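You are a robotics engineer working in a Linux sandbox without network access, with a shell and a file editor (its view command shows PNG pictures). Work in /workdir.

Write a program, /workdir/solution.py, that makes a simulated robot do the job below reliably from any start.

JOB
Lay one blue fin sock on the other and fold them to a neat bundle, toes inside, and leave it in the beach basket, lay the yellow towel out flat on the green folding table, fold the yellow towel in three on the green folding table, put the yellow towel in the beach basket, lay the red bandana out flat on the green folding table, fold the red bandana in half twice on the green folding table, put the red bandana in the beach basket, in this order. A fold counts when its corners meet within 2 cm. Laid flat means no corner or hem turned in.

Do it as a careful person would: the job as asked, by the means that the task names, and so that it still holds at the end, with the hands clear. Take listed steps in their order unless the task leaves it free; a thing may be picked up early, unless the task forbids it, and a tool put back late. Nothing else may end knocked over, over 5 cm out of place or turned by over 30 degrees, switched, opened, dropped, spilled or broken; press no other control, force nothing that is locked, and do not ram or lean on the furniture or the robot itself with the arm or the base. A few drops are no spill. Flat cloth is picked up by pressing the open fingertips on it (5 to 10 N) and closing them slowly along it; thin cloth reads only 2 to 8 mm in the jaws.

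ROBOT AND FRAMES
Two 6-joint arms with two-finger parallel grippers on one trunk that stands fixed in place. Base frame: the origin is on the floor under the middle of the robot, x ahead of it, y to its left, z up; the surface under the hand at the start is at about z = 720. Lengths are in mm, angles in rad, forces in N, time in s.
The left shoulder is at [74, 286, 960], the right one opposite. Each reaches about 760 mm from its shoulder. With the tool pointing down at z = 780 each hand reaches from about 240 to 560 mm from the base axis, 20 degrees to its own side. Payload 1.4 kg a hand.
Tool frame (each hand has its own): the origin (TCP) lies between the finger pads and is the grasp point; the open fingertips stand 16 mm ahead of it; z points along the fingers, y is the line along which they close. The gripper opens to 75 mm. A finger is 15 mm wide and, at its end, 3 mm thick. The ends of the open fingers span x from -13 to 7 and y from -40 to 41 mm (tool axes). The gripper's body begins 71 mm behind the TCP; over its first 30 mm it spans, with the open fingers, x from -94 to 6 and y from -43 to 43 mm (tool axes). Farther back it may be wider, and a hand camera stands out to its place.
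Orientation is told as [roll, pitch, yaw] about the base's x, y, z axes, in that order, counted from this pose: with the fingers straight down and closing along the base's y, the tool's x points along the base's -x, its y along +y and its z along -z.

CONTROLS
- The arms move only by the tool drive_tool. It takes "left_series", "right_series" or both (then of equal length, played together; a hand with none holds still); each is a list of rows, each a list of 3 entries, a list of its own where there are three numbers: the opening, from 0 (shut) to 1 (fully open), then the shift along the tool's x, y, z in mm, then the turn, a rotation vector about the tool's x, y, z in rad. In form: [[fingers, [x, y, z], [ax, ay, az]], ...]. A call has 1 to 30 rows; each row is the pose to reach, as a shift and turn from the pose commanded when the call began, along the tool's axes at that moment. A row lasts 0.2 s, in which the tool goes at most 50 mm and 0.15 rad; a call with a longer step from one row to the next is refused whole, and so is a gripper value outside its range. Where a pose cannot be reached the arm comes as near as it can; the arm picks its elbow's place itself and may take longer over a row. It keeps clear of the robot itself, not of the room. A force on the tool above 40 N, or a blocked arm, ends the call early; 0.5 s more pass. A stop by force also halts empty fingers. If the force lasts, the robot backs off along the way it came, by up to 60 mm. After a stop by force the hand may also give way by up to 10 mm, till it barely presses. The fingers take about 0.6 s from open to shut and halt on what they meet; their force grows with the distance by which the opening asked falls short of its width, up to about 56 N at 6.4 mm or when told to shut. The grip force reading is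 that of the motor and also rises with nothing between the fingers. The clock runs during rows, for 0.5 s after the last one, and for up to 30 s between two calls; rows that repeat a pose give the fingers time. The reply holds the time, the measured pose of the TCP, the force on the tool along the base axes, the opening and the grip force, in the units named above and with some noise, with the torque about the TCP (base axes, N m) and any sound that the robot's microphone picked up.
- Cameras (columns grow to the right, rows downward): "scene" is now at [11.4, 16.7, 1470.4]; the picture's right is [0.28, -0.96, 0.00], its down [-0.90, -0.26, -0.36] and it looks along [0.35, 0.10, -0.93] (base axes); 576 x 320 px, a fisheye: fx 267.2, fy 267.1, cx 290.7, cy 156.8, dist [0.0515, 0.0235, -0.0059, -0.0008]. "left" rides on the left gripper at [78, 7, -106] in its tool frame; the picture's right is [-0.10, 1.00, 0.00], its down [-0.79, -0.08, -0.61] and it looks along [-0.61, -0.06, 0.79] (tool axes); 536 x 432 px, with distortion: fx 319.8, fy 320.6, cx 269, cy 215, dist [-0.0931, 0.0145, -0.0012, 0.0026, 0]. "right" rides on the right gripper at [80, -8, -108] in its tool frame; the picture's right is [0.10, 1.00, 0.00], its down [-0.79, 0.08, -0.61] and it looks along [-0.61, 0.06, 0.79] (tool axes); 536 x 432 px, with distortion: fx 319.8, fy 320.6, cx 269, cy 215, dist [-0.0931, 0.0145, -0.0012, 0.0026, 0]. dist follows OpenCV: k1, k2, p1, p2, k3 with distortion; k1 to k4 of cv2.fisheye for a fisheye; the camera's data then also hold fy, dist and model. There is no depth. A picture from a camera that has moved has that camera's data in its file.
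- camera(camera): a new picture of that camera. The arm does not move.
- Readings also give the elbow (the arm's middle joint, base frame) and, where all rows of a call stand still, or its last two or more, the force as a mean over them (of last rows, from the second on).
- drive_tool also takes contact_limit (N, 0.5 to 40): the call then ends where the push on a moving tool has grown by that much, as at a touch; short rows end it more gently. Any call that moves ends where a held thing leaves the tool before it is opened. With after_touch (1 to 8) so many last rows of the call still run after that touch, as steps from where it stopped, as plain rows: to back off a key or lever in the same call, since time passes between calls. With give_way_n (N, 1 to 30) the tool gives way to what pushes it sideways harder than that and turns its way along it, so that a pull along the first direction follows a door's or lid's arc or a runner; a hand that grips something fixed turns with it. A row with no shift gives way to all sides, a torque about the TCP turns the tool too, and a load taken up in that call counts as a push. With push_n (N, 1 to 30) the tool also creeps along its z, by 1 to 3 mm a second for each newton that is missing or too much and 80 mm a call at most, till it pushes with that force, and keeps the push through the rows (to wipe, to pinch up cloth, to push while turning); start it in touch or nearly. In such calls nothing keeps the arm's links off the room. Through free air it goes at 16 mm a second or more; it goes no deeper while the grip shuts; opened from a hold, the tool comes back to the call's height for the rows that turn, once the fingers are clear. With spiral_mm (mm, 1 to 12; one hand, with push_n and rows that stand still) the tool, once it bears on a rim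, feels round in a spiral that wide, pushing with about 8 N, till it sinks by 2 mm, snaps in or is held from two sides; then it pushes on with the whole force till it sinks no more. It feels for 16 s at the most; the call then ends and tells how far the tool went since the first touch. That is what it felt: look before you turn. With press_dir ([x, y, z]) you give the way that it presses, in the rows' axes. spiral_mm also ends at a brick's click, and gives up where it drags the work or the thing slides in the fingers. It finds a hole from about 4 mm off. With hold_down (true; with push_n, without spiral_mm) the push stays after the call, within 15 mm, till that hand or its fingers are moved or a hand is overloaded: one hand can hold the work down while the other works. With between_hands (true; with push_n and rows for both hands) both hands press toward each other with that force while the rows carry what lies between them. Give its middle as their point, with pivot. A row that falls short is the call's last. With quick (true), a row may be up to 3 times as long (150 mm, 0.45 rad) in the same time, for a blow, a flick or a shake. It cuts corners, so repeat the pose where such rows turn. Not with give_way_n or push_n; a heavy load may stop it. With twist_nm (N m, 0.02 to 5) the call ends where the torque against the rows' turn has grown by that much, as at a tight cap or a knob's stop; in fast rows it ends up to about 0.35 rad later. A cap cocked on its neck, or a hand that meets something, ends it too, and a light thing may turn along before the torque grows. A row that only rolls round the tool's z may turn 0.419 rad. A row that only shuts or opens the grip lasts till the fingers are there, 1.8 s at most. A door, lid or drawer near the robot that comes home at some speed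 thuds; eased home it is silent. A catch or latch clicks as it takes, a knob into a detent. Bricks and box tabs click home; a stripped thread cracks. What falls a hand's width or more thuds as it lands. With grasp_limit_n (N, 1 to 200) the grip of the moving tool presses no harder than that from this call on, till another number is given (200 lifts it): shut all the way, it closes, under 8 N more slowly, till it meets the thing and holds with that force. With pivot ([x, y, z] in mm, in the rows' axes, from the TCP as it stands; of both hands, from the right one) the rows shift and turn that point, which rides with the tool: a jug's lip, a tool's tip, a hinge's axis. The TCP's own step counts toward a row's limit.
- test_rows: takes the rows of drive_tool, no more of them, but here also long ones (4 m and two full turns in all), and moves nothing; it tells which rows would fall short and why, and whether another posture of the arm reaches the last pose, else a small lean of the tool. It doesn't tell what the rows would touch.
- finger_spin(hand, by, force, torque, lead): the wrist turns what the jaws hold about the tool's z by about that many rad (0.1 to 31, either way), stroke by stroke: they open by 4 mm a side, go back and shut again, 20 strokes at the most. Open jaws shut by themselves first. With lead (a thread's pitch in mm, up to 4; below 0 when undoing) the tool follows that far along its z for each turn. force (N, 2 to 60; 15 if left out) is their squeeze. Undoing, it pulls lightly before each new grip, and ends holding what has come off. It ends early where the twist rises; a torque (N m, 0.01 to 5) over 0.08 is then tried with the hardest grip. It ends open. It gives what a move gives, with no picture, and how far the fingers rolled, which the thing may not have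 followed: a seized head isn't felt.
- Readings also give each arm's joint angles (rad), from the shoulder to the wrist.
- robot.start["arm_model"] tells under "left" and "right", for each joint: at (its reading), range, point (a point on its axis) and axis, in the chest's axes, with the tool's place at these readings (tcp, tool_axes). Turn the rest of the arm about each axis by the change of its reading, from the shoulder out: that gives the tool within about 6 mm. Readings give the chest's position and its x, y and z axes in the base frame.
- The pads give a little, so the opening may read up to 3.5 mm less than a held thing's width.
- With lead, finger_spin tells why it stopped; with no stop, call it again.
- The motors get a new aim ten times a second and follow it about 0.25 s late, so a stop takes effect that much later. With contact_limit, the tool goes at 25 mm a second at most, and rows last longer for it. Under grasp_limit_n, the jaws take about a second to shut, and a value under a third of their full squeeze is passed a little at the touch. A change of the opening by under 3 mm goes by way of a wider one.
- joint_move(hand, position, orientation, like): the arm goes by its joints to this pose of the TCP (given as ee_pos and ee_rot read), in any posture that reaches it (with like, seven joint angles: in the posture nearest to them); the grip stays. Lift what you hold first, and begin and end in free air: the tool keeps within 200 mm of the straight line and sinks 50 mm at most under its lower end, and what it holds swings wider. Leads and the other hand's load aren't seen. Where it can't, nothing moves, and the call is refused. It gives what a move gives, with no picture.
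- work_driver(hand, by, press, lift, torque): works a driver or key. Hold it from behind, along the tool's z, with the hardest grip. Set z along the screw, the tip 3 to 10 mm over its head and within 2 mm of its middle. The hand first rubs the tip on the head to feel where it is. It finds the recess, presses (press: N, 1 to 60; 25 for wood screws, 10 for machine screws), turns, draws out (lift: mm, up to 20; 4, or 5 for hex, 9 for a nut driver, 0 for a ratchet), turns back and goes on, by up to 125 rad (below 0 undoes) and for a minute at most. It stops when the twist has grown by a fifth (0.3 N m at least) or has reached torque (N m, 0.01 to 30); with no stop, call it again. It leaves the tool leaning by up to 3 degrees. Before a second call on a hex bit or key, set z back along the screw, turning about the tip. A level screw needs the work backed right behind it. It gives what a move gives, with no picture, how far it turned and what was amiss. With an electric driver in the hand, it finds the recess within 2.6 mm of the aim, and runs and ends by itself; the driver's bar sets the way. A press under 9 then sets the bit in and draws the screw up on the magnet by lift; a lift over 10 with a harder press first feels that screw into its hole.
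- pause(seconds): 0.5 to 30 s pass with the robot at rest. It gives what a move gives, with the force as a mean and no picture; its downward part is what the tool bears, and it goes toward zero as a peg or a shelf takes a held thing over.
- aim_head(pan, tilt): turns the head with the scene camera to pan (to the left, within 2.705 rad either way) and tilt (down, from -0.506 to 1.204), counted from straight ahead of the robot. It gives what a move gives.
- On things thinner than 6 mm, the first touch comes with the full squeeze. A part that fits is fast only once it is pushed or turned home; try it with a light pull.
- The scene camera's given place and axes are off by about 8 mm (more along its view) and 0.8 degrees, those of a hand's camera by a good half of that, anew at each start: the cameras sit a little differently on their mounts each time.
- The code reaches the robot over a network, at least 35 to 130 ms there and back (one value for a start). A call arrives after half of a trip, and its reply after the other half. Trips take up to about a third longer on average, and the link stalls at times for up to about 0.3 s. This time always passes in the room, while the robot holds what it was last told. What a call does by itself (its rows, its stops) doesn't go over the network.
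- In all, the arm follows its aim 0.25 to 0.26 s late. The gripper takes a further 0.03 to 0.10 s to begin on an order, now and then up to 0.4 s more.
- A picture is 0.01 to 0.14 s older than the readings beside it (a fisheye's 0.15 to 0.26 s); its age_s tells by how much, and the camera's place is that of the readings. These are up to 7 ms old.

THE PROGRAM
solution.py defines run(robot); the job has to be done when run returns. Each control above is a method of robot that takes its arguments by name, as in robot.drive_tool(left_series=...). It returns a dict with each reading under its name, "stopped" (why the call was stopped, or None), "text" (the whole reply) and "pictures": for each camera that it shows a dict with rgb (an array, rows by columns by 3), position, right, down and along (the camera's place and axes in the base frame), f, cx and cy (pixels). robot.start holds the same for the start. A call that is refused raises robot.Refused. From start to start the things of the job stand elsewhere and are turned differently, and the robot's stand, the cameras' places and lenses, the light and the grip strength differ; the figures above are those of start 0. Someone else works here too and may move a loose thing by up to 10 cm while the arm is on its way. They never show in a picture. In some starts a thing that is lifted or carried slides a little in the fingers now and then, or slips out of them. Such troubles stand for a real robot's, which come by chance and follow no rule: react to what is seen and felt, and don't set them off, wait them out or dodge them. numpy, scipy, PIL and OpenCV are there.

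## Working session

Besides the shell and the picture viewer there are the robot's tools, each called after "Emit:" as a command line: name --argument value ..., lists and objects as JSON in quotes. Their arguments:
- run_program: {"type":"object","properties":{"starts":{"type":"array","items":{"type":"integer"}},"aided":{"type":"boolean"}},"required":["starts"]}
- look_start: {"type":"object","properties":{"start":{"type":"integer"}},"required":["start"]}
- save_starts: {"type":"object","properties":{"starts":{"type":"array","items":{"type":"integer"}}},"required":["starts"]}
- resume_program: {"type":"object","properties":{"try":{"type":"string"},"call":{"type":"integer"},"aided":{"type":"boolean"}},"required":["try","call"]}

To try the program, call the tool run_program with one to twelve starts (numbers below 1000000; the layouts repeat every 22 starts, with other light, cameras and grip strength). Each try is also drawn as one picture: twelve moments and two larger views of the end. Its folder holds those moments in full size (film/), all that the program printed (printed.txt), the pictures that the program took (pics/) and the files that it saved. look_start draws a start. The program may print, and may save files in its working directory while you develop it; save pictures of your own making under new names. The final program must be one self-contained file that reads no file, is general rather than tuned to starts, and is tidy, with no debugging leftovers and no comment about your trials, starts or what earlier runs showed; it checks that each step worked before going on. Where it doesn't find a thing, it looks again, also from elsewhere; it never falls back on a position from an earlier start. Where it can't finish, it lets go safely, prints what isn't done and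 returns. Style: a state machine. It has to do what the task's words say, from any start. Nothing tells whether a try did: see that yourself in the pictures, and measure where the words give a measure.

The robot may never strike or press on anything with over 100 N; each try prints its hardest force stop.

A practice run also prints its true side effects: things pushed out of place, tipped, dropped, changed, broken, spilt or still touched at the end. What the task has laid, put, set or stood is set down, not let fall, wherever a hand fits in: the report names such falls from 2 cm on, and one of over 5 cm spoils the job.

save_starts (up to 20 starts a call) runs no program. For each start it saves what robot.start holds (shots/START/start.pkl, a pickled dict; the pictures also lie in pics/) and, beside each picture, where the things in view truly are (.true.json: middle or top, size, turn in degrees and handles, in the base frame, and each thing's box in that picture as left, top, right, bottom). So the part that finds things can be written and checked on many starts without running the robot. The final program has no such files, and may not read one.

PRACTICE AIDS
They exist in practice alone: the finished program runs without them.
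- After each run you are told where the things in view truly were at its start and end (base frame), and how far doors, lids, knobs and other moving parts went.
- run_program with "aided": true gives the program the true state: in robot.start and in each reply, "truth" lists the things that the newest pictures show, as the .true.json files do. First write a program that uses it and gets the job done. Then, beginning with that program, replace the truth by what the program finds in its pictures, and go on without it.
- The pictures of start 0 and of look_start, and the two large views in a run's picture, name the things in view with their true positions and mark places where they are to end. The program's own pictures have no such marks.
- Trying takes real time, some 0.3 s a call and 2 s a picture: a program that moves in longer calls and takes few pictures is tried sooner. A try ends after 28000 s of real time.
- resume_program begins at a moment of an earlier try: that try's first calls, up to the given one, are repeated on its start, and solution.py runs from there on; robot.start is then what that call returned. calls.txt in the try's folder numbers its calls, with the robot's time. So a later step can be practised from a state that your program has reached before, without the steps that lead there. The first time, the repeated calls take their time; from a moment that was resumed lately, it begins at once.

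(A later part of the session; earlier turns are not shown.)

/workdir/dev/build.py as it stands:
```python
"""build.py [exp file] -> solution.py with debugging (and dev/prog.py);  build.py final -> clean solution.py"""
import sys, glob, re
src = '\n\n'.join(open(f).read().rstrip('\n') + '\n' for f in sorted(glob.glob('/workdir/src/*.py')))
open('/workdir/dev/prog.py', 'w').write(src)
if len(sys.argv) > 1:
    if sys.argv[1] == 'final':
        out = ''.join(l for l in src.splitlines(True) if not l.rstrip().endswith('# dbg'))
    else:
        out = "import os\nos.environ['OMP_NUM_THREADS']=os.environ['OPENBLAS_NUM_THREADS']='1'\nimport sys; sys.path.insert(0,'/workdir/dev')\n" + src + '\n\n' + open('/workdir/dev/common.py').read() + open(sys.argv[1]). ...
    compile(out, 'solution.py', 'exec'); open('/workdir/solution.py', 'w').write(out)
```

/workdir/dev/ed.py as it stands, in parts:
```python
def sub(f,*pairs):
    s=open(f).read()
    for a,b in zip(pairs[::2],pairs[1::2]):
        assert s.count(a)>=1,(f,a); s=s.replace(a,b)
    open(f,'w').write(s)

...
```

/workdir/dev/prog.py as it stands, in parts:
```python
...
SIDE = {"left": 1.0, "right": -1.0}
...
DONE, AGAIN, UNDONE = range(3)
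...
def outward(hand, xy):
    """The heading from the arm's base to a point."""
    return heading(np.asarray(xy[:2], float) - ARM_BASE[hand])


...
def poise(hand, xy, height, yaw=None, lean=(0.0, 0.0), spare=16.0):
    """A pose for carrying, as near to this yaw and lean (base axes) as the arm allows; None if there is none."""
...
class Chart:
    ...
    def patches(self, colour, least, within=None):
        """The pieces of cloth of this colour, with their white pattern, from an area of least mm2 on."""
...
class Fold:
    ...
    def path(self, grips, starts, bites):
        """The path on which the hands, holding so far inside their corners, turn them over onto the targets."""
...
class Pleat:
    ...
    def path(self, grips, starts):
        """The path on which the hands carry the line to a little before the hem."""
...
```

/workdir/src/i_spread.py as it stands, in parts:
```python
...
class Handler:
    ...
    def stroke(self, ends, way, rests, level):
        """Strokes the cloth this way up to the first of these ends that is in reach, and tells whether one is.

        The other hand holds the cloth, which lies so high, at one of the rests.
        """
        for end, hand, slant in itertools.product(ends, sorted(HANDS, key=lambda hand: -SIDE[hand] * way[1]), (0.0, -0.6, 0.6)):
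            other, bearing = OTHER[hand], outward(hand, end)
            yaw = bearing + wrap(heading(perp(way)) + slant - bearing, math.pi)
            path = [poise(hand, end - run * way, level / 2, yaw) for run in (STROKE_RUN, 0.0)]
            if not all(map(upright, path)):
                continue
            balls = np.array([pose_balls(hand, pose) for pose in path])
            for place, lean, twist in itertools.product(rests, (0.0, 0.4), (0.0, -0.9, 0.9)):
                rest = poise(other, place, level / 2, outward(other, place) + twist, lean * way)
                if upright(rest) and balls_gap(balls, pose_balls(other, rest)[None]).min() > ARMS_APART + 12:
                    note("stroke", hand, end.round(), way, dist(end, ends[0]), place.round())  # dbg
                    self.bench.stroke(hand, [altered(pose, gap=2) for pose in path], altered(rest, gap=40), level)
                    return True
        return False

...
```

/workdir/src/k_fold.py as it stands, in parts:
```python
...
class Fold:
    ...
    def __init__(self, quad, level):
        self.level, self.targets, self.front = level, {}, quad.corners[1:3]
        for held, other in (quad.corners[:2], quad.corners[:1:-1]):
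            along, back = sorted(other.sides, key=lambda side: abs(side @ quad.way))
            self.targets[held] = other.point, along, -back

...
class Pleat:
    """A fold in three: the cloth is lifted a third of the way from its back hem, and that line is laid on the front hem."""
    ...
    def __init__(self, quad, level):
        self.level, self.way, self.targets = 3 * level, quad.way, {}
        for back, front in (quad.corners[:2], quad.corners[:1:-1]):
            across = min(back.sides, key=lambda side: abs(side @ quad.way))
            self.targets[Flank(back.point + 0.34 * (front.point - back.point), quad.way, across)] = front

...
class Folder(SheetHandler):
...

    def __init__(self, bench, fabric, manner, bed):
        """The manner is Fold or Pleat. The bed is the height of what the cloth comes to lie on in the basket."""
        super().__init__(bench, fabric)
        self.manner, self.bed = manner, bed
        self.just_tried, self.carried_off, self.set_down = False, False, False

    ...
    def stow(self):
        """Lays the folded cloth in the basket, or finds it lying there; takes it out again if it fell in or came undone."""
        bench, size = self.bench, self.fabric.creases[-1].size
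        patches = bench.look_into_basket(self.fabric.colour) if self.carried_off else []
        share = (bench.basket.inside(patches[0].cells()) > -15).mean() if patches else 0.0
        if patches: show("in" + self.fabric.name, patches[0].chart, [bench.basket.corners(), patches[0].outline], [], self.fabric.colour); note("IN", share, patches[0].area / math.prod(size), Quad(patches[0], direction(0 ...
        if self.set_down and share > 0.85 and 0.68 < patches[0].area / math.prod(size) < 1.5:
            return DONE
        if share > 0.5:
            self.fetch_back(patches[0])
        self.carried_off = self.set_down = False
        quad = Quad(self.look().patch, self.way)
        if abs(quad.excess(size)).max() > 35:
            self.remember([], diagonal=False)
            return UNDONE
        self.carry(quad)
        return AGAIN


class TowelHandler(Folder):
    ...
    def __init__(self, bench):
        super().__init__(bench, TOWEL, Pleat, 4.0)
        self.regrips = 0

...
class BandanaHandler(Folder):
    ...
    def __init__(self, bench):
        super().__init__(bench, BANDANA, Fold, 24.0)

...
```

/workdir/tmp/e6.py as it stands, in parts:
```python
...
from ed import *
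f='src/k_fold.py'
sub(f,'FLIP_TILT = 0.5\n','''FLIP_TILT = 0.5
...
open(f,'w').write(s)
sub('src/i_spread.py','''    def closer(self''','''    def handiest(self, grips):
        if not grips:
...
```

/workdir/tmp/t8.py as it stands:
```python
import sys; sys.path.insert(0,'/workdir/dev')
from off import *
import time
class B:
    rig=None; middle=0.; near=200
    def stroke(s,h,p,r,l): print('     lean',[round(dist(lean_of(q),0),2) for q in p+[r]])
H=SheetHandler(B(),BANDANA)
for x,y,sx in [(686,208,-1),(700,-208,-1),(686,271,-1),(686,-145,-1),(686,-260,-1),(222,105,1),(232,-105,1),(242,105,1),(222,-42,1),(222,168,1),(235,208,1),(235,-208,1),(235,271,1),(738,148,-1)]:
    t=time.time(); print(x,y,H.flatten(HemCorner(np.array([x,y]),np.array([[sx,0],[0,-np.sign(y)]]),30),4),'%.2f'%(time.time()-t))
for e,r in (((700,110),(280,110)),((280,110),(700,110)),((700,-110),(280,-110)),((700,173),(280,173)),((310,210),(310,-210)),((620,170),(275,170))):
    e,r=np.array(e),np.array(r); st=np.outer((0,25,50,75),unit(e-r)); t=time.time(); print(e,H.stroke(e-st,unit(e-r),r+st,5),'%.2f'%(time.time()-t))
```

```bash
cd /workdir && cat src/c_rig.py; grep -n "def draw_out" -A28 tmp/src_bak5/i_spread.py; cat dev/exp22.py; cat dev/tw; cat dev/ev
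```

```text
# ---------------------------------------------------------------- the robot

ROW_TIME = 0.2
HEAD_TILT = 1.1
EMPTY = 0.35


class Slid(Setback):
    """A move was stopped because some cloth left the fingers, though they still hold some."""


def true_frame(hand, joints, errors):
    """The TCP and tool axes of an arm with these errors: six joint offsets (mrad), a base shift (mm)."""
    chain, axes = arm_frames(hand, joints + errors[:6] / 1000)
    return chain[4] + errors[6:], axes


class Arm:
    """What is known of one arm: its command, its readings and its calibration."""

    def __init__(self, hand, reply):
        self.hand = hand
        self.errors = np.zeros(9)
        self.anchored = False
        self.read(reply)
        self.resync()

    def read(self, reply):
        q = np.array(reply[self.hand + "_joint angles"], float)[[0, 1, 3, 4, 5, 6]]
        q[4] = math.pi / 2 - q[4]
        self.joints = q * np.where([1, 0, 0, 0, 1, 1], -SIDE[self.hand], 1.0)
        self.width = float(reply[self.hand + "_width"])
        self.force = np.array(reply[self.hand + "_force"], float)

    def frame(self):
        """The true TCP and tool axes, as far as they are known."""
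        return true_frame(self.hand, self.joints, self.errors)

    def tip(self):
        tcp, axes = self.frame()
        return tcp + axes @ TCP_TO_TIP

    def holds(self):
        return self.pose[GAP] < 1 and self.width > EMPTY

    def resync(self, gap=None):
        """Takes the measured pose for the commanded one."""
        chain, axes = arm_frames(self.hand, self.joints)
        self.sent = chain[4], axes
        self.pose = np.array([*self.tip(), *tool_angles(self.frame()[1]), self.width if gap is None else gap])
        self.pose[YAW] = self.joints[0] + wrap(self.pose[YAW] - self.joints[0])

    def joints_for(self, pose):
        return solve_arm(self.hand, pose - np.r_[self.errors[6:], np.zeros(4)])[0] - self.errors[:6] / 1000

    def command_for(self, pose):
        """The TCP and tool axes to command so that the hand truly takes this pose."""
        chain, axes = arm_frames(self.hand, self.joints_for(pose))
        return chain[4], axes

    def leaned_into_reach(self, pose):
        """The pose, turned and tilted as little as is needed to keep the arm off its limits."""
        pose, twist = altered(pose), self.joints_for(pose)[5]
        pose[YAW] += twist - np.clip(twist, -2.0, 2.0)
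        for change in sorted(np.arange(-0.6, 1.2, 0.02), key=abs):
            trial = leaned(self.hand, pose, change)
            q = self.joints_for(trial)
            if q[2] > ELBOW_CRANK + 0.3 and abs(q[3]) < 1.5 and plate_gap(self.hand, q) > 8:
                return trial
        raise Setback(f"the {self.hand} arm cannot reach {np.round(pose[:3])}")

    def row_for(self, pose):
        (origin, start), (tcp, axes) = self.sent, self.command_for(pose)
        return [float(np.clip(pose[GAP], 0.0, JAW) / JAW), (start.T @ (tcp - origin)).tolist(),
                Rotation.from_matrix(start.T @ axes).as_rotvec().tolist()]


def hand_view(view, hand, joints, errors, mount):
    """A hand camera's view, put where an arm with these errors really holds it."""
    (read, read_axes), (true, true_axes) = arm_frames(hand, joints), true_frame(hand, joints, errors)
    view = view.remounted(mount)
    turn = true_axes @ read_axes.T
    view.origin, view.axes = true + turn @ (view.origin - read[4]), turn @ view.axes
    return view


class Rig:
    """Moves the arms by poses of the base frame and takes calibrated pictures."""

    def __init__(self, robot):
        self.robot = robot
        self.arms = {hand: Arm(hand, robot.start) for hand in HANDS}
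        self.mounts = {name: np.zeros(6) for name in ("scene",) + HANDS}
        self.table_colours = {name: np.array([90.0, 132.0, 112.0]) for name in self.mounts}
        self.pan, self.clashes, self.at_rest = None, 0, False

    def pose(self, hand):
        return self.arms[hand].pose.copy()

    def read(self, reply):
        for arm in self.arms.values():
            arm.read(reply)
        self.at_rest = False
        return reply

    def rest(self):
        """Lets the robot come to rest, since a picture taken straight after a move still shows it on its way."""
        if not self.at_rest:
            self.read(self.robot.pause(seconds=0.5))
            self.at_rest = True

    def move(self, paths, speed=210.0, turn_rate=0.6, quick=False):
        """Takes the hands through their lists of poses together, starting and stopping gently."""
        if any(path is None or any(pose is None for pose in path) for path in paths.values()):
            raise Setback("a part of the way is out of reach")
        paths = {hand: np.atleast_2d(np.array(path, float)) for hand, path in paths.items()}
        legs = max(len(path) for path in paths.values())
        paths = {hand: np.vstack([self.pose(hand), path] + [path[-1]] * (legs - len(path)))
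                 for hand, path in paths.items()}
        steps = np.array([np.diff(path, axis=0) for path in paths.values()])
        spans = np.maximum.reduce([np.linalg.norm(steps[..., :3], axis=-1) / speed,
                                   np.linalg.norm(steps[..., YAW:GAP], axis=-1) / turn_rate,
                                   abs(steps[..., GAP]) / min(speed, 110.0)]).max(0)
        clock = np.r_[0, np.cumsum(np.maximum(spans, 1e-3))]
        count = math.ceil(clock[-1] / ROW_TIME)
        limit = 3.0 if quick else 1.0
        while True:
            pace = np.r_[0.5, np.ones(count - 1), 0.5] if count > 1 else np.ones(1)
            times = clock[-1] * np.cumsum(pace) / pace.sum()
            poses = {hand: [self.arms[hand].leaned_into_reach(np.array([np.interp(t, clock, c) for c in path.T]))
                            for t in times] for hand, path in paths.items()}
            excess = max(max(self.step_sizes(hand, poses[hand])) for hand in poses) / limit
            if excess < 1:
                break
            if count > 150:
                raise Setback("the way is not smooth enough to follow")
            count = math.ceil(count * min(excess, 1.5))
        for part in np.array_split(np.arange(len(times)), math.ceil(len(times) / 30)):
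            try:
                self.play({hand: [poses[hand][i] for i in part] for hand in poses}, quick)
            except Slid:
                lags = sum(dist(np.array(poses[hand])[part, :3], self.pose(hand)[:3]) for hand in poses)
                rest = {hand: poses[hand][part[lags.argmin()]:] for hand in poses}
                return self.move(rest, speed, turn_rate, quick)

    def sweep(self, paths):
        """Takes the hands swiftly through their poses, one to a row wherever a row goes so far."""
        steps = np.max([self.step_sizes(hand, path) for hand, path in paths.items()], axis=0)
        marks = np.concatenate([i + np.linspace(0, 1, math.ceil(step / 2.95) + 1)[1:] for i, step in enumerate(steps)])
        note("sweep", steps, level=2)  # dbg
        self.play({hand: list(np.transpose([np.interp(marks, range(len(path) + 1), column)
                                            for column in np.vstack([self.pose(hand), path]).T]))
                   for hand, path in paths.items()}, quick=True)

    def step_sizes(self, hand, poses):
        """The steps to and between these poses, as shares of what one row may take."""
        arm = self.arms[hand]
        frames = [arm.sent] + [arm.command_for(pose) for pose in poses]
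        return [max(dist(a[0], b[0]) / 49.0, np.linalg.norm(cv2.Rodrigues(a[1].T @ b[1])[0]) / 0.14)
                for a, b in zip(frames, frames[1:])]

    def play(self, poses, quick=False):
        rows = {hand + "_series": [self.arms[hand].row_for(pose) for pose in poses[hand]] for hand in poses}
        try:
            reply = self.read(self.robot.drive_tool(**rows, **({"quick": True} if quick else {})))
        except self.robot.Refused as refusal:
            raise Setback(f"a move was refused: {refusal}") from None
        trouble = reply["stopped"] or ("out of reach" if "out of reach" in reply["text"] else None)
        for hand, path in poses.items():
            arm = self.arms[hand]
            arm.pose, arm.sent = path[-1], arm.command_for(path[-1])
            if trouble:
                arm.resync(path[-1][GAP])
                arm.anchored = False
            note("   ", hand[0], np.round(path[-1], 2), "off", np.round(arm.tip() - path[-1][:3]), "F", arm.force, "w", arm.width, level=2)  # dbg
        self.clashes += "the other arm" in reply["text"]
        if trouble and "left the tool" in trouble and all(self.arms[hand].holds() for hand in poses):
            raise Slid("the cloth slid in the fingers")
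        arrived = all(dist(self.arms[hand].tip(), path[-1][:3]) < 28 for hand, path in poses.items())
        if trouble and not (arrived and ("blocked" in trouble or "out of reach" in trouble)):
            raise Setback(f"a move fell short: {trouble}")

    def anchor(self, hand):
        """Commands the present pose outright, since rows only ever count from the last command."""
        arm = self.arms[hand]
        if not arm.anchored:
            tcp, axes = arm.sent
            angles = Rotation.from_matrix(axes @ FINGERS_DOWN).as_euler("xyz")
            try:
                self.read(self.robot.joint_move(hand=hand, position=tcp.tolist(), orientation=angles.tolist()))
                arm.anchored = True
            except self.robot.Refused:
                arm.resync(arm.pose[GAP])
            note("anchor", hand, arm.anchored, arm.tip() - arm.pose[:3])  # dbg

    def snapshot(self, camera):
        """A picture with the camera's place as the robot tells it."""
        self.rest()
        view = View(self.robot.camera(camera=camera)["pictures"][camera])
        self.table_colours[camera] = view.balance(self.table_colours[camera])
        return view

    def look_from_head(self, pan=0.0):
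        if pan != self.pan:
            self.read(self.robot.aim_head(pan=pan, tilt=HEAD_TILT))
            self.pan = pan
        view = self.snapshot("scene").remounted(self.mounts["scene"])
        layer = np.zeros(view.hidden.shape, np.uint8)
        for hand, arm in self.arms.items():
            balls = arm_balls(hand, arm.joints + arm.errors[:6] / 1000) + np.r_[arm.errors[6:], 0]
            balls[:2, 3] += arm.width / 2
            for ball, (u, v) in zip(balls, view.pixels(balls[:, :3])):
                radius = 1.15 * view.focal[0] * min(ball[3], 46) / dist(ball[:3], view.origin)
                cv2.circle(layer, (int(u), int(v)), int(radius), 1, -1)
        front = np.linspace([PLATE_FRONT + 4, -412, 895], [PLATE_FRONT + 4, 412, 895], 12)
        plate = view.pixels(np.vstack([front, front[::-1] - [200, 0, 0]]))
        cv2.fillPoly(layer, [plate[plate[:, 0] > -1e3].astype(np.int32)], 1)
        view.hidden = layer > 0
        return view

    def look_from_hand(self, hand):
        arm = self.arms[hand]
        view = hand_view(self.snapshot(hand), hand, arm.joints, arm.errors, self.mounts[hand])
        view.hidden = gripper_mask(view, *arm.frame(), arm.width)
        return view


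def gripper_mask(view, tcp, axes, width):
    """The pixels of a hand camera's picture that show its own gripper."""
    layer = np.zeros(view.hidden.shape, np.uint8)
    finger = np.array([[9, -2, 18], [9, 6, 18], [-14, -2, 16], [-14, 12, 8], [-75, -2, -70],
                       [-75, 42, -70], [-12, 42, -70], [-12, -2, -70]], float)
    solids = [(finger + [0, width / 2, 0]) * [1, side, 1] for side in (-1, 1)]
    solids.append(np.array(list(itertools.product((-96, 6), (-56, 56), (-62, -75))), float))
    for solid in solids:
        corners = view.pixels(tcp + solid @ axes.T)
        cv2.fillConvexPoly(layer, cv2.convexHull(corners[corners[:, 0] > -1e3].astype(np.int32)), 1)
    plain = np.any([coloured(view.image, name) for name in ("green", "blue", "yellow", "red")], axis=0)
    plain = grown(shrunk(plain | (view.image.min(-1) > 0.95), 2), 2)
    return grown((grown(layer, 14) & ~plain) | shrunk(layer, 35), 2)
329:    def draw_out(self, quad):
330-        """Presses on a corner beside a slack side and draws it outward."""
331-        slack = np.minimum(quad.excess(self.fabric.sides[::-1]), 0.0) - 3
332-        pulls = [(corner, slack[[i - 1, i]] @ corner.sides) for i, corner in enumerate(quad.corners)]
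333-        for corner, pull in sorted(pulls, key=lambda entry: -dist(entry[1], 0))[:2]:
334-            grip = one_hand_grip(Bulk(corner.point + 50 * corner.inward, perp(corner.inward), math.pi, gap=30.0))
335-            end = grip and poise(grip.hand, grip.pose[:2] + pull, 0.0, grip.pose[YAW], lean_of(grip.pose))
336-            if end is not None and corner.point[0] + pull[0] > self.bench.near + 5:
337-                note("smooth", grip.hand, corner.point, pull)  # dbg
338-                self.bench.slide({grip.hand: [grip.pose, altered(end, gap=30.0)]}, self.fabric.thickness)
339-                return True
340-        return False
341-
342-    def lay_out(self):
343-        """Touches the cloth up if it only has a wrinkle, else lays it anew, or finds it flat."""
344-        sheet = self.look()
345-        self.opened = sheet.openness() > 0.7
346-        if sheet.openness() > 0.8:
347-            quad, (warp, nick) = sheet.quad(), sheet.flaws()
348-            if warp < 0 and nick < self.leeway:
349-                self.way, self.slides = quad.way, 0
350-                return DONE
351-            self.leeway += 0.7 * (warp < 0)
352-            hem_turned = (quad.excess(self.fabric.sides[::-1]).reshape(2, 2) < -27).all(0).any()
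353-            if warp < 25 and nick < self.leeway and not hem_turned and self.touch_ups < 4 and self.draw_out(quad):
354-                self.touch_ups += 1
355-                return AGAIN
356-        self.improve(sheet)
357-        return AGAIN
PLAN=eval(open('/workdir/dev/plan.txt').read())
def experiment(robot):
    V.update(trials=[],real=2400,do='STB'); V.update(PLAN.get('all',{})); V.update(PLAN.get(START,{})); open('variant.txt','w').write(str(PLAN.get(START,'')))
    b=setup(robot); S=job_states(b); st=[]
    if 'S' in V['do']: st+=S[1:6]
    else:
        for i in range(4):
            try: P=Handler(b,SOCKS).find()
            except Setback: break
            for p in P:
                c=p.chart.grid[p.chart.depth(p.mask)>25]; c=c[c[:,0]<590]; toss(b,c[dist(c,p.centre).argmin()],b.by_basket(*b.nook()))
            if len(P)==2: break
    if 'T' in V['do']: st+=S[6:10]
    if 'B' in V['do']:
        if 'T' not in V['do']:
            def away():
                p=Handler(b,TOWEL).find()[0]; h=OTHER[b.basket_hand]; s=SheetHandler(b,TOWEL)
                if abs(p.outline[:,1]-b.middle).min()<285: e=np.array([300,SIDE[h]*min(450,(SIDE[h]*b.table.corners()[:,1]).max()-70)]); s.shift_heap(one_hand_grip(Bulk(p.centre,(1,0),3),[h]),e+[90,0],e)
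                return DONE
            st+=[State('away',away,2)]
        st+=S[10:]
    note('LEFT',work_through(b,st))
    while len(V['do'])==1:
        sp=st[-1].act.__self__; sp.set_down=False; attempt(sp.stow); S=job_states(b); st=S[6:10] if V['do']=='T' else S[10:]
        note('LEFT',work_through(b,st))
    b.park()
#!/bin/sh
R=$1; shift
for s in "$@"; do echo == $s; W=150 /workdir/dev/ev $R $s "FLAT|tug|smooth|pair|single|slide|QUAD|STATE.*DONE|SETB|\] IN|taut|shift" | sed -E 's/(pair [0-9.]+).*/\1/; s/sides \[[^]]*\] //; s/(slide).*\] (-?[0-9.]+ [0-9]+) \[\[.*/\1 \2/; s/FLAT //; s/T open//; s/ z \[[^]]*\]//; s/(taut [0-9]+).*length ([0-9]+).*/\1 \2/; s/STATE //; s/([0-9]{2,})\.[0-9]+/\1/g' | awk '/QUAD . \[[-0-9 ]*\] [-0-9.]* \[[45][0-9][0-9] [0-9]* [45]/{next} {print}' | uniq -f1 | awk '{ if ($2 ~ /^(pair|slide|taut|tug|smooth|single)/) {$1=""; printf " >%s",$0} else printf "\n%s",$0 }' | head -${N:-40}; echo; done
#!/bin/sh
# ev RUN start regex
grep -E "$3" /workdir/runs/$1_start$2/${F:-log}.txt | W=${W:-170} /workdir/dev/lg | sed -E 's/ [0-9]+s\]/]/; s/bandana //; s/\.00//g'
```

```bash
cd /workdir && cp -r src tmp/src_bak6 && cat dev/ed.py && python3 - <<'E'
import sys; sys.path.insert(0,'dev')
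from ed import *
sub('src/i_spread.py','''            for place, lean, twist in itertools.product(rests, (0.0, 0.4), (0.0, -0.9, 0.9)):
                rest = poise(other, place, level / 2, outward(other, place) + twist, lean * way)
''','''            leans = (0.0, 0.0), 0.4 * way, (0.0, 0.4 * SIDE[hand]), (0.0, 0.7 * SIDE[hand])
            for place, lean, twist in itertools.product(rests, leans, (0.0, -0.9, 0.9)):
                rest = poise(other, place, level / 2, outward(other, place) + twist, lean)
''')
E
python3 dev/build.py dev/exp22.py; python3 tmp/t8.py
```

```text
def sub(f,*pairs):
    s=open(f).read()
    for a,b in zip(pairs[::2],pairs[1::2]):
        assert s.count(a)>=1,(f,a); s=s.replace(a,b)
    open(f,'w').write(s)

def cut(f,a,b,new):
    s=open(f).read(); i=s.index(a); j=s.index(b,i) if b else len(s); open(f,'w').write(s[:i]+new+s[j:])
[0 0s] stroke left [693. 215.] [0.71 0.71] 0.00 [538.  60.]
     lean [np.float64(0.48), np.float64(0.72), np.float64(0.48)]
686 208 True 0.07
[0 0s] stroke right [ 707. -215.] [ 0.71 -0.71] 0.00 [534. -42.]
     lean [np.float64(0.56), np.float64(0.72), np.float64(0.57)]
700 -208 True 0.01
[0 0s] stroke left [693. 278.] [0.71 0.71] 0.00 [520. 105.]
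     lean [np.float64(0.4), np.float64(0.64), np.float64(0.56)]
686 271 True 0.03
[0 0s] stroke right [ 693. -152.] [ 0.71 -0.71] 0.00 [538.   3.]
     lean [np.float64(0.56), np.float64(0.72), np.float64(0.75)]
686 -145 True 0.01
[0 0s] stroke right [ 693. -267.] [ 0.71 -0.71] 0.00 [520. -94.]
     lean [np.float64(0.4), np.float64(0.64), np.float64(0.65)]
686 -260 True 0.03
[0 0s] stroke left [215. 112.] [-0.71  0.71] 0.00 [388. -61.]
     lean [np.float64(0.24), np.float64(0.4), np.float64(0.7)]
222 105 True 0.02
[0 0s] stroke right [ 225. -112.] [-0.71 -0.71] 0.00 [398.  61.]
     lean [np.float64(0.16), np.float64(0.48), np.float64(0.4)]
232 -105 True 0.02
[0 0s] stroke left [235. 112.] [-0.71  0.71] 0.00 [390. -43.]
     lean [np.float64(0.0), np.float64(0.32), np.float64(0.4)]
242 105 True 0.01
[0 0s] stroke right [215. -49.] [-0.71 -0.71] 0.00 [388. 124.]
     lean [np.float64(0.32), np.float64(0.48), np.float64(0.7)]
222 -42 True 0.03
[0 0s] stroke left [215. 175.] [-0.71  0.71] 0.00 [388.   2.]
     lean [np.float64(0.0), np.float64(0.4), np.float64(0.4)]
222 168 True 0.04
[0 0s] stroke left [228. 215.] [-0.71  0.71] 0.00 [383.  60.]
     lean [np.float64(0.0), np.float64(0.4), np.float64(0.41)]
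235 208 True 0.00
[0 0s] stroke right [ 228. -215.] [-0.71 -0.71] 0.00 [383. -60.]
     lean [np.float64(0.0), np.float64(0.4), np.float64(0.41)]
235 -208 True 0.00
[0 0s] stroke left [228. 278.] [-0.71  0.71] 0.00 [383. 123.]
     lean [np.float64(0.0), np.float64(0.32), np.float64(0.24)]
235 271 True 0.00
738 148 False 0.21
[0 0s] stroke left [700. 110.] [1. 0.] 0.00 [280. 110.]
     lean [np.float64(0.4), np.float64(0.72), np.float64(0.7)]
[700 110] True 0.03
[280 110] False 4.47
[0 0s] stroke right [ 700. -110.] [1. 0.] 0.00 [ 280. -110.]
     lean [np.float64(0.4), np.float64(0.72), np.float64(0.7)]
[ 700 -110] True 0.06
[0 0s] stroke left [700. 173.] [1. 0.] 0.00 [280. 173.]
     lean [np.float64(0.32), np.float64(0.64), np.float64(0.7)]
[700 173] True 0.06
[0 0s] stroke left [310. 210.] [0. 1.] 0.00 [ 310. -210.]
     lean [np.float64(0.0), np.float64(0.0), np.float64(0.0)]
[310 210] True 0.00
[0 0s] stroke left [620. 170.] [1. 0.] 0.00 [275. 170.]
     lean [np.float64(0.0), np.float64(0.32), np.float64(0.7)]
[620 170] True 0.06
```

```bash
cd /workdir && python3 - <<'E'
import sys; sys.path.insert(0,'dev')
from ed import *
sub('src/k_fold.py','''    def __init__(self, bench, fabric, manner, bed):
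        """The manner is Fold or Pleat. The bed is the height of what the cloth comes to lie on in the basket."""
        super().__init__(bench, fabric)
        self.manner, self.bed = manner, bed
''','''    def __init__(self, bench, fabric, manner, bed, fullness):
        """The manner is Fold or Pleat.

        In the basket, the cloth comes to lie on a bed so high, and shows at least this share of its folded size.
        """
        super().__init__(bench, fabric)
        self.manner, self.bed, self.fullness = manner, bed, fullness
''','''and 0.68 < patches[0].area / math.prod(size) < 1.5:
            return DONE
        if share > 0.5:
''','''and self.fullness < patches[0].area / math.prod(size) < 1.5:
            return DONE
        if share > 0.5:
            self.fullness -= 0.04
''','TOWEL, Pleat, 4.0)','TOWEL, Pleat, 4.0, 0.95)','BANDANA, Fold, 24.0)','BANDANA, Fold, 24.0, 0.72)')
E
sed -i 's/tug|smooth/tug|stroke|layers/g' dev/tw; cat tmp/t2.py; cat dev/debug.py | head -120; ls dev/cache
```

```text
import sys; sys.path.insert(0,'/workdir/dev')
from fake import *
import off
n,v,b0,T=next(off.load('/workdir/runs/056_start4')); c=off.chart(v,b0); SO=[p.outline-[500,-40] for p in c.patches('blue',8000,b0.on_table(c))]
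debug.S['quiet']=True; Handler.left_behind=lambda *a:False; SO=[o-2*-perp(unit(np.roll(o,-2,0)-np.roll(o,2,0))) for o in SO]
MK={Fold:Fold.make,Pleat:Pleat.make}
LUMP={0:((309,-422),(609,-442)),1:((640,426),(301,445)),3:((653,96),(385,47)),4:((604,299),(327,296)),5:((561,94),(269,125)),13:((639,35),(341,63)),9:((656,1),(313,-8)),20:((570,242),(291,246)),7:((726,331),(428,295)),16:((321,-359),(624,-412))}
for lay in map(int,sys.argv[1:]):
    b=bench(lay); W=b.rig.things; S=job_states(b); print('layout',lay,b.middle); k=-1 if lay in(0,16) else 1
    W['blue']=[b.table.centre+k*o for o in SO]; so=S[1].act.__self__
    tr('stack',S[1].act)
    l=so.lower; cuff=l.ends()[1]; sh=min((r*unit(cuff.point-l.centre) for r in range(0,240,30)),key=so.awkwardness); print('   shift',sh); so.lower=l=l.moved(l.centre+sh); W['blue']=[l.outline]
    tr('stack',S[1].act); tr('toes',S[2].act); tr('cuffs',S[3].act); W['blue']=box(*l.point(.5),0,130,90); tr('toes',S[2].act); tr('cuffs',S[3].act)
    tr('stow',S[4].act)
    W['blue']=box(*b.by_basket(*b.nook()),0,130,90); tr('check',S[5].act)
    W['red']=box(*LUMP[lay][0],0,140,250); W['yellow']=box(*LUMP[lay][1],0,200,230)
    for i in range(4):
        if tr('room',S[6].act)!=AGAIN: break
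        e=S[6].act.__self__.shunned[0]; print('   ->',e); W['red']=box(*e,0,160,160)
    del W['red']
    for o,col in((7,'yellow'),(10,'red')):
        sp=S[o].act.__self__; F=sp.fabric; W.pop('yellow',0); W[col]=box(390 if o==7 else 450,b.middle,0,*F.sides)
        def slide(patch,goal,turn,f=sp.slide):
            sp.known=[(patch.centre,1)]; w=sp.way; f(patch,goal,turn); t=wrap(heading(sp.way)-heading(w)); e=sp.known[0][0]; e=e-10*unit(e-patch.centre); W[col]=[e+turned(W[col][0]-patch.centre,t)]; print('     slide',goal.round(),round(turn,2),e.round(),round(t,2))
        def flip(fold,h,grips,f=MK[sp.manner]):
            f(fold,h,grips); way=fold.way if o==7 else list(fold.targets.values())[0][2]; P=W[col][0]; size=F.creases[i].size; c=P.mean(0); c=c+way*(((P-c)@way).max()-4-size[0]/2); W[col]=box(*c,heading(way),*size); print('     flip')
        def draw(*a,f=sp.carry,**k):
            f(*a,**k); print('     draw'); W[col]=box(*b.basket.centre,0,*F.creases[-1].size[::-1]) if sp.set_down else W[col]
        sp.slide,sp.manner.make,sp.carry=slide,flip,draw
        tr('lay',S[o].act); q=sp.look().quad()
        q.sides[0]-=25; tr('draw',lambda:sp.draw_out(q))
        for i in range(len(F.creases)+1):
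            for j in range(5):
                if tr(S[o+1+i].name,S[o+1+i].act)!=AGAIN: break
        W[col]=box(*b.by_basket(70,-150),0.7*SIDE[b.basket_hand],*F.creases[-1].size); sp.set_down=False; W[col]=box(*b.basket.centre,0,150,150); tr('again',S[o+1+len(F.creases)].act)
"""development aids: log file, annotated pictures, robot proxy"""
import os, time, pickle, numpy as np, cv2
np.set_printoptions(suppress=True, precision=2, linewidth=220)
S = dict(n=0, t=0.0, truth={}, k=0, live=False, t0=time.time(), log=[], quiet=False)
def note(*a, level=1):
    line = '[%d %.0fs] ' % (S['n'], S['t']) + ' '.join(('%.2f' % x) if isinstance(x, (float, np.floating)) else str(x).replace('\n', '') for x in a)
    if not S['live']:
        if level < 2 and not S['quiet']: print(line)
        return
    open('full.txt', 'a').write(line + '\n')
    if level < 2: open('log.txt', 'a').write(line + '\n')
COL = [(255, 0, 255), (255, 255, 0), (0, 140, 255), (255, 255, 255), (0, 0, 0), (0, 255, 0)]
def draw(chart, lines=(), points=(), size=None, text=''):
    im = (chart.image * 130).clip(0, 255).astype('u1')[..., ::-1].copy()
    im[~chart.seen] = im[~chart.seen] // 2 + np.array([50, 0, 50], 'u1')
    k = chart.step if size is None else size / max(im.shape[:2])
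    im = cv2.resize(im, None, fx=k, fy=k, interpolation=cv2.INTER_LINEAR)
    P = lambda p: np.round((chart.cells(np.asarray(p, float)[..., :2]) + 0.5) * k - 0.5).astype(np.int32)
    for i, l in enumerate(lines):
        if l is not None and len(l): cv2.polylines(im, [P(l)], True, COL[i % 6], 1)
    for i, p in enumerate(points):
        if p is not None and len(p):
            for q in np.atleast_2d(p): cv2.circle(im, tuple(int(v) for v in P(q)), 3, COL[i % 6], -1)
    im = np.ascontiguousarray(im.transpose(1, 0, 2)[::-1, ::-1])
    cv2.putText(im, text, (3, 16), 0, 0.55, (255, 255, 255), 1, cv2.LINE_AA)
    return im
def own(name):
    t = truth(name)
    return np.array(t[0]['own_corners']) if t else np.zeros((0, 3))
def nearest(name, p):
    c = own(name)
    if not len(c): return None
    d = np.linalg.norm(c - p, axis=1); return '#%d:%.0f' % (d.argmin(), d.min())
def lowest(name, rig):
    c = own(name)
    return round(max(a.tip()[2] for a in rig.arms.values()) - c[:, 2].min()) if len(c) else None
def show(name, chart, lines=(), points=(), colour=None):
    points = list(points) + [None] * (2 - len(points)) + [own(colour)]
    if not S['live']:
        S['last'] = draw(chart, lines, points, text=name); return
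    os.makedirs('dbg', exist_ok=True); S['k'] += 1
    cv2.imwrite('dbg/%03d_%04d_%s.jpg' % (S['k'], S['n'], name.replace(' ', '_')), draw(chart, lines, points, text='%d %s' % (S['n'], name)))
def truth(name):
    return S['truth'].get(name)
class Proxy:
    def __init__(self, robot, n=0):
        self.r = robot; self.start = robot.start; self.Refused = robot.Refused; S['live'] = True; S['n'] = n; self.last = robot.start
        self.eat(robot.start)
    def eat(self, r):
        if 'time' in r: S['t'] = r['time']; self.last = r
        T = {}
        for t in r.get('truth', []) or []:
            if 'own_corners' in t: T.setdefault(t['name'].split()[0], []).append(t)
        S['truth'].update(T)
    def __getattr__(self, name):
        def f(**kw):
            if time.time() - S['t0'] > V.get('real', 1e9) or os.path.exists('/workdir/dev/STOP'): raise TimeoutError('out of real time')
            r = getattr(self.r, name)(**kw); S['n'] += 1; self.eat(r)
            if r.get('stopped'): note('STOPPED', r['stopped'])
            if name == 'camera':
                os.makedirs('meta', exist_ok=True)
                c = kw['camera']
                pickle.dump(dict(camera=c, picture=r['pictures'][c], truth=r.get('truth'),
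                                 reply={k: v for k, v in self.last.items() if k not in ('pictures', 'text', 'truth')}), open('meta/%04d.pkl' % S['n'], 'wb'))
            else:
                extra = [l for l in r['text'].split('\n') if not l.startswith(('left_', 'right_', 'chest', 'head', 'time', 'stop', 'left joints allow', 'right joints allow'))]
                if extra: note('TEXT', extra)
            return r
        return f
V={}
PICS=[]
def shots(rig,hs=('left','right')):
    if V.get('shots'):
        for h in hs: PICS.append(rig.snapshot(h).rgb[20:330,60:480])
def true_state(colour, points=None):
    t = truth(colour)
    if not t: return ''
    C = np.array(t[0]['own_corners']); s = 'T open %.2f top %d sides %s z %s' % (t[0]['lies_open'], t[0]['top_z'] - 720, np.linalg.norm((C - np.roll(C, 1, 0))[:, :2], axis=1).round(), (C[:, 2] - 720).round())
    if points is not None and t[0]['lies_open'] > 0.9: s += ' in %s' % np.linalg.norm(np.array(points)[:, None] - C[:, :2], axis=-1).min(1).round()
    return s
def true_local(colour, origin, way):
    t = truth(colour)
    if not t: return ''
    C = np.vstack([k['own_corners'] for k in t]); A = np.array([way, [-way[1], way[0]]])
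    return 'T %s top %d' % (np.column_stack([(C[:, :2] - origin) @ A.T, C[:, 2] - 720]).round().astype(int).tolist(), max(k['top_z'] for k in t) - 720)
0.pkl
1.pkl
10.pkl
11.pkl
12.pkl
14.pkl
16.pkl
18.pkl
2.pkl
20.pkl
3.pkl
4.pkl
5.pkl
6.pkl
7.pkl
8.pkl
```

```bash
cd /workdir && sed -i 's/sp.draw_out(q)/sp.touch_up(q)/' tmp/t2.py && python3 dev/build.py dev/exp22.py && grep -n "wait\|def rest" dev/fake.py; timeout 250 python3 tmp/t2.py 0 7 2>&1 | tail -70; cat dev/plan.txt; ls dev/STOP
```

```text
17:    def wait(s,t): s.t+=t
     slide [486.   5.] 0.0 [478.   0.] 0.0
   fold the bandana in half 1 1s
     flip
   fold the bandana in half 1 1s
   fold the bandana in half 0 0s
     slide [420.   0.] -1.57 [430.   0.] -1.57
   fold the bandana in half again 1 1s
     flip
   fold the bandana in half again 1 5s
   fold the bandana in half again 0 0s
     slide [520. -18.] 0.39 [510. -17.] 0.39
     draw
   put the bandana in the basket 1 1s
     draw
   put the bandana in the basket 1 1s
   put the bandana in the basket 0 0s
   again SETBACK the bandana is not in view @['stow', 'look', 'find'] 1s
layout 7 0.0
   stack 1 1s
   shift [ 0. -0.]
   stack 0 0s
   toes 1 0s
   cuffs 1 0s
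   toes 0 0s
   cuffs 0 0s
   stow 0 0s
   check 0 0s
   room 1 0s
   -> [628. 394.]
   room 0 0s
   lay 0 0s
   draw True 0s
     slide [475.   0.] 1.57 [465.  -0.] 0.86
   fold the towel in three 1 3s
     slide [457.   5.] 0.71 [465.   0.] 0.71
   fold the towel in three 1 2s
     slide [500.   0.] 0.0 [490.  -0.] 0.0
   fold the towel in three 1 1s
     flip
   fold the towel in three 1 1s
   fold the towel in three 0 0s
     draw
   put the towel in the basket 1 0s
     draw
   put the towel in the basket 1 0s
     draw
   put the towel in the basket 1 0s
     draw
   put the towel in the basket 1 1s
   put the towel in the basket 0 0s
   again SETBACK the towel is not in view @['stow', 'look', 'find'] 1s
   lay 0 0s
   draw True 0s
     slide [488.  -0.] 0.0 [478.  -0.] 0.0
   fold the bandana in half 1 1s
     flip
   fold the bandana in half 1 1s
   fold the bandana in half 0 0s
     slide [420.   0.] 1.57 [430.   0.] 1.57
   fold the bandana in half again 1 1s
     flip
   fold the bandana in half again 1 5s
   fold the bandana in half again 0 0s
     slide [520.   0.] -0.69 [510.  -0.] -0.69
     draw
   put the bandana in the basket 1 1s
     draw
   put the bandana in the basket 1 1s
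   put the bandana in the basket 0 0s
   again SETBACK the bandana is not in view @['stow', 'look', 'find'] 1s
{'all':dict(real=2400),13:dict(do='STB'),16:dict(do='STB'),1:dict(do='TB'),3:dict(do='TB'),
**{s:dict(do='T') for s in (10,5,12)},**{s:dict(do='B') for s in (2,6,7,20,0)}}ls: cannot access 'dev/STOP': No such file or directory
```

```bash
cd /workdir && cat > dev/plan.txt <<'E'
{'all':dict(real=2400),**{s:dict(do='STB') for s in (35,23,39)},
**{s:dict(do='T') for s in (10,5,7,12)},**{s:dict(do='B') for s in (2,14,16,20,0)}}
E
python3 dev/build.py dev/exp22.py
```

```text
(no output)
```

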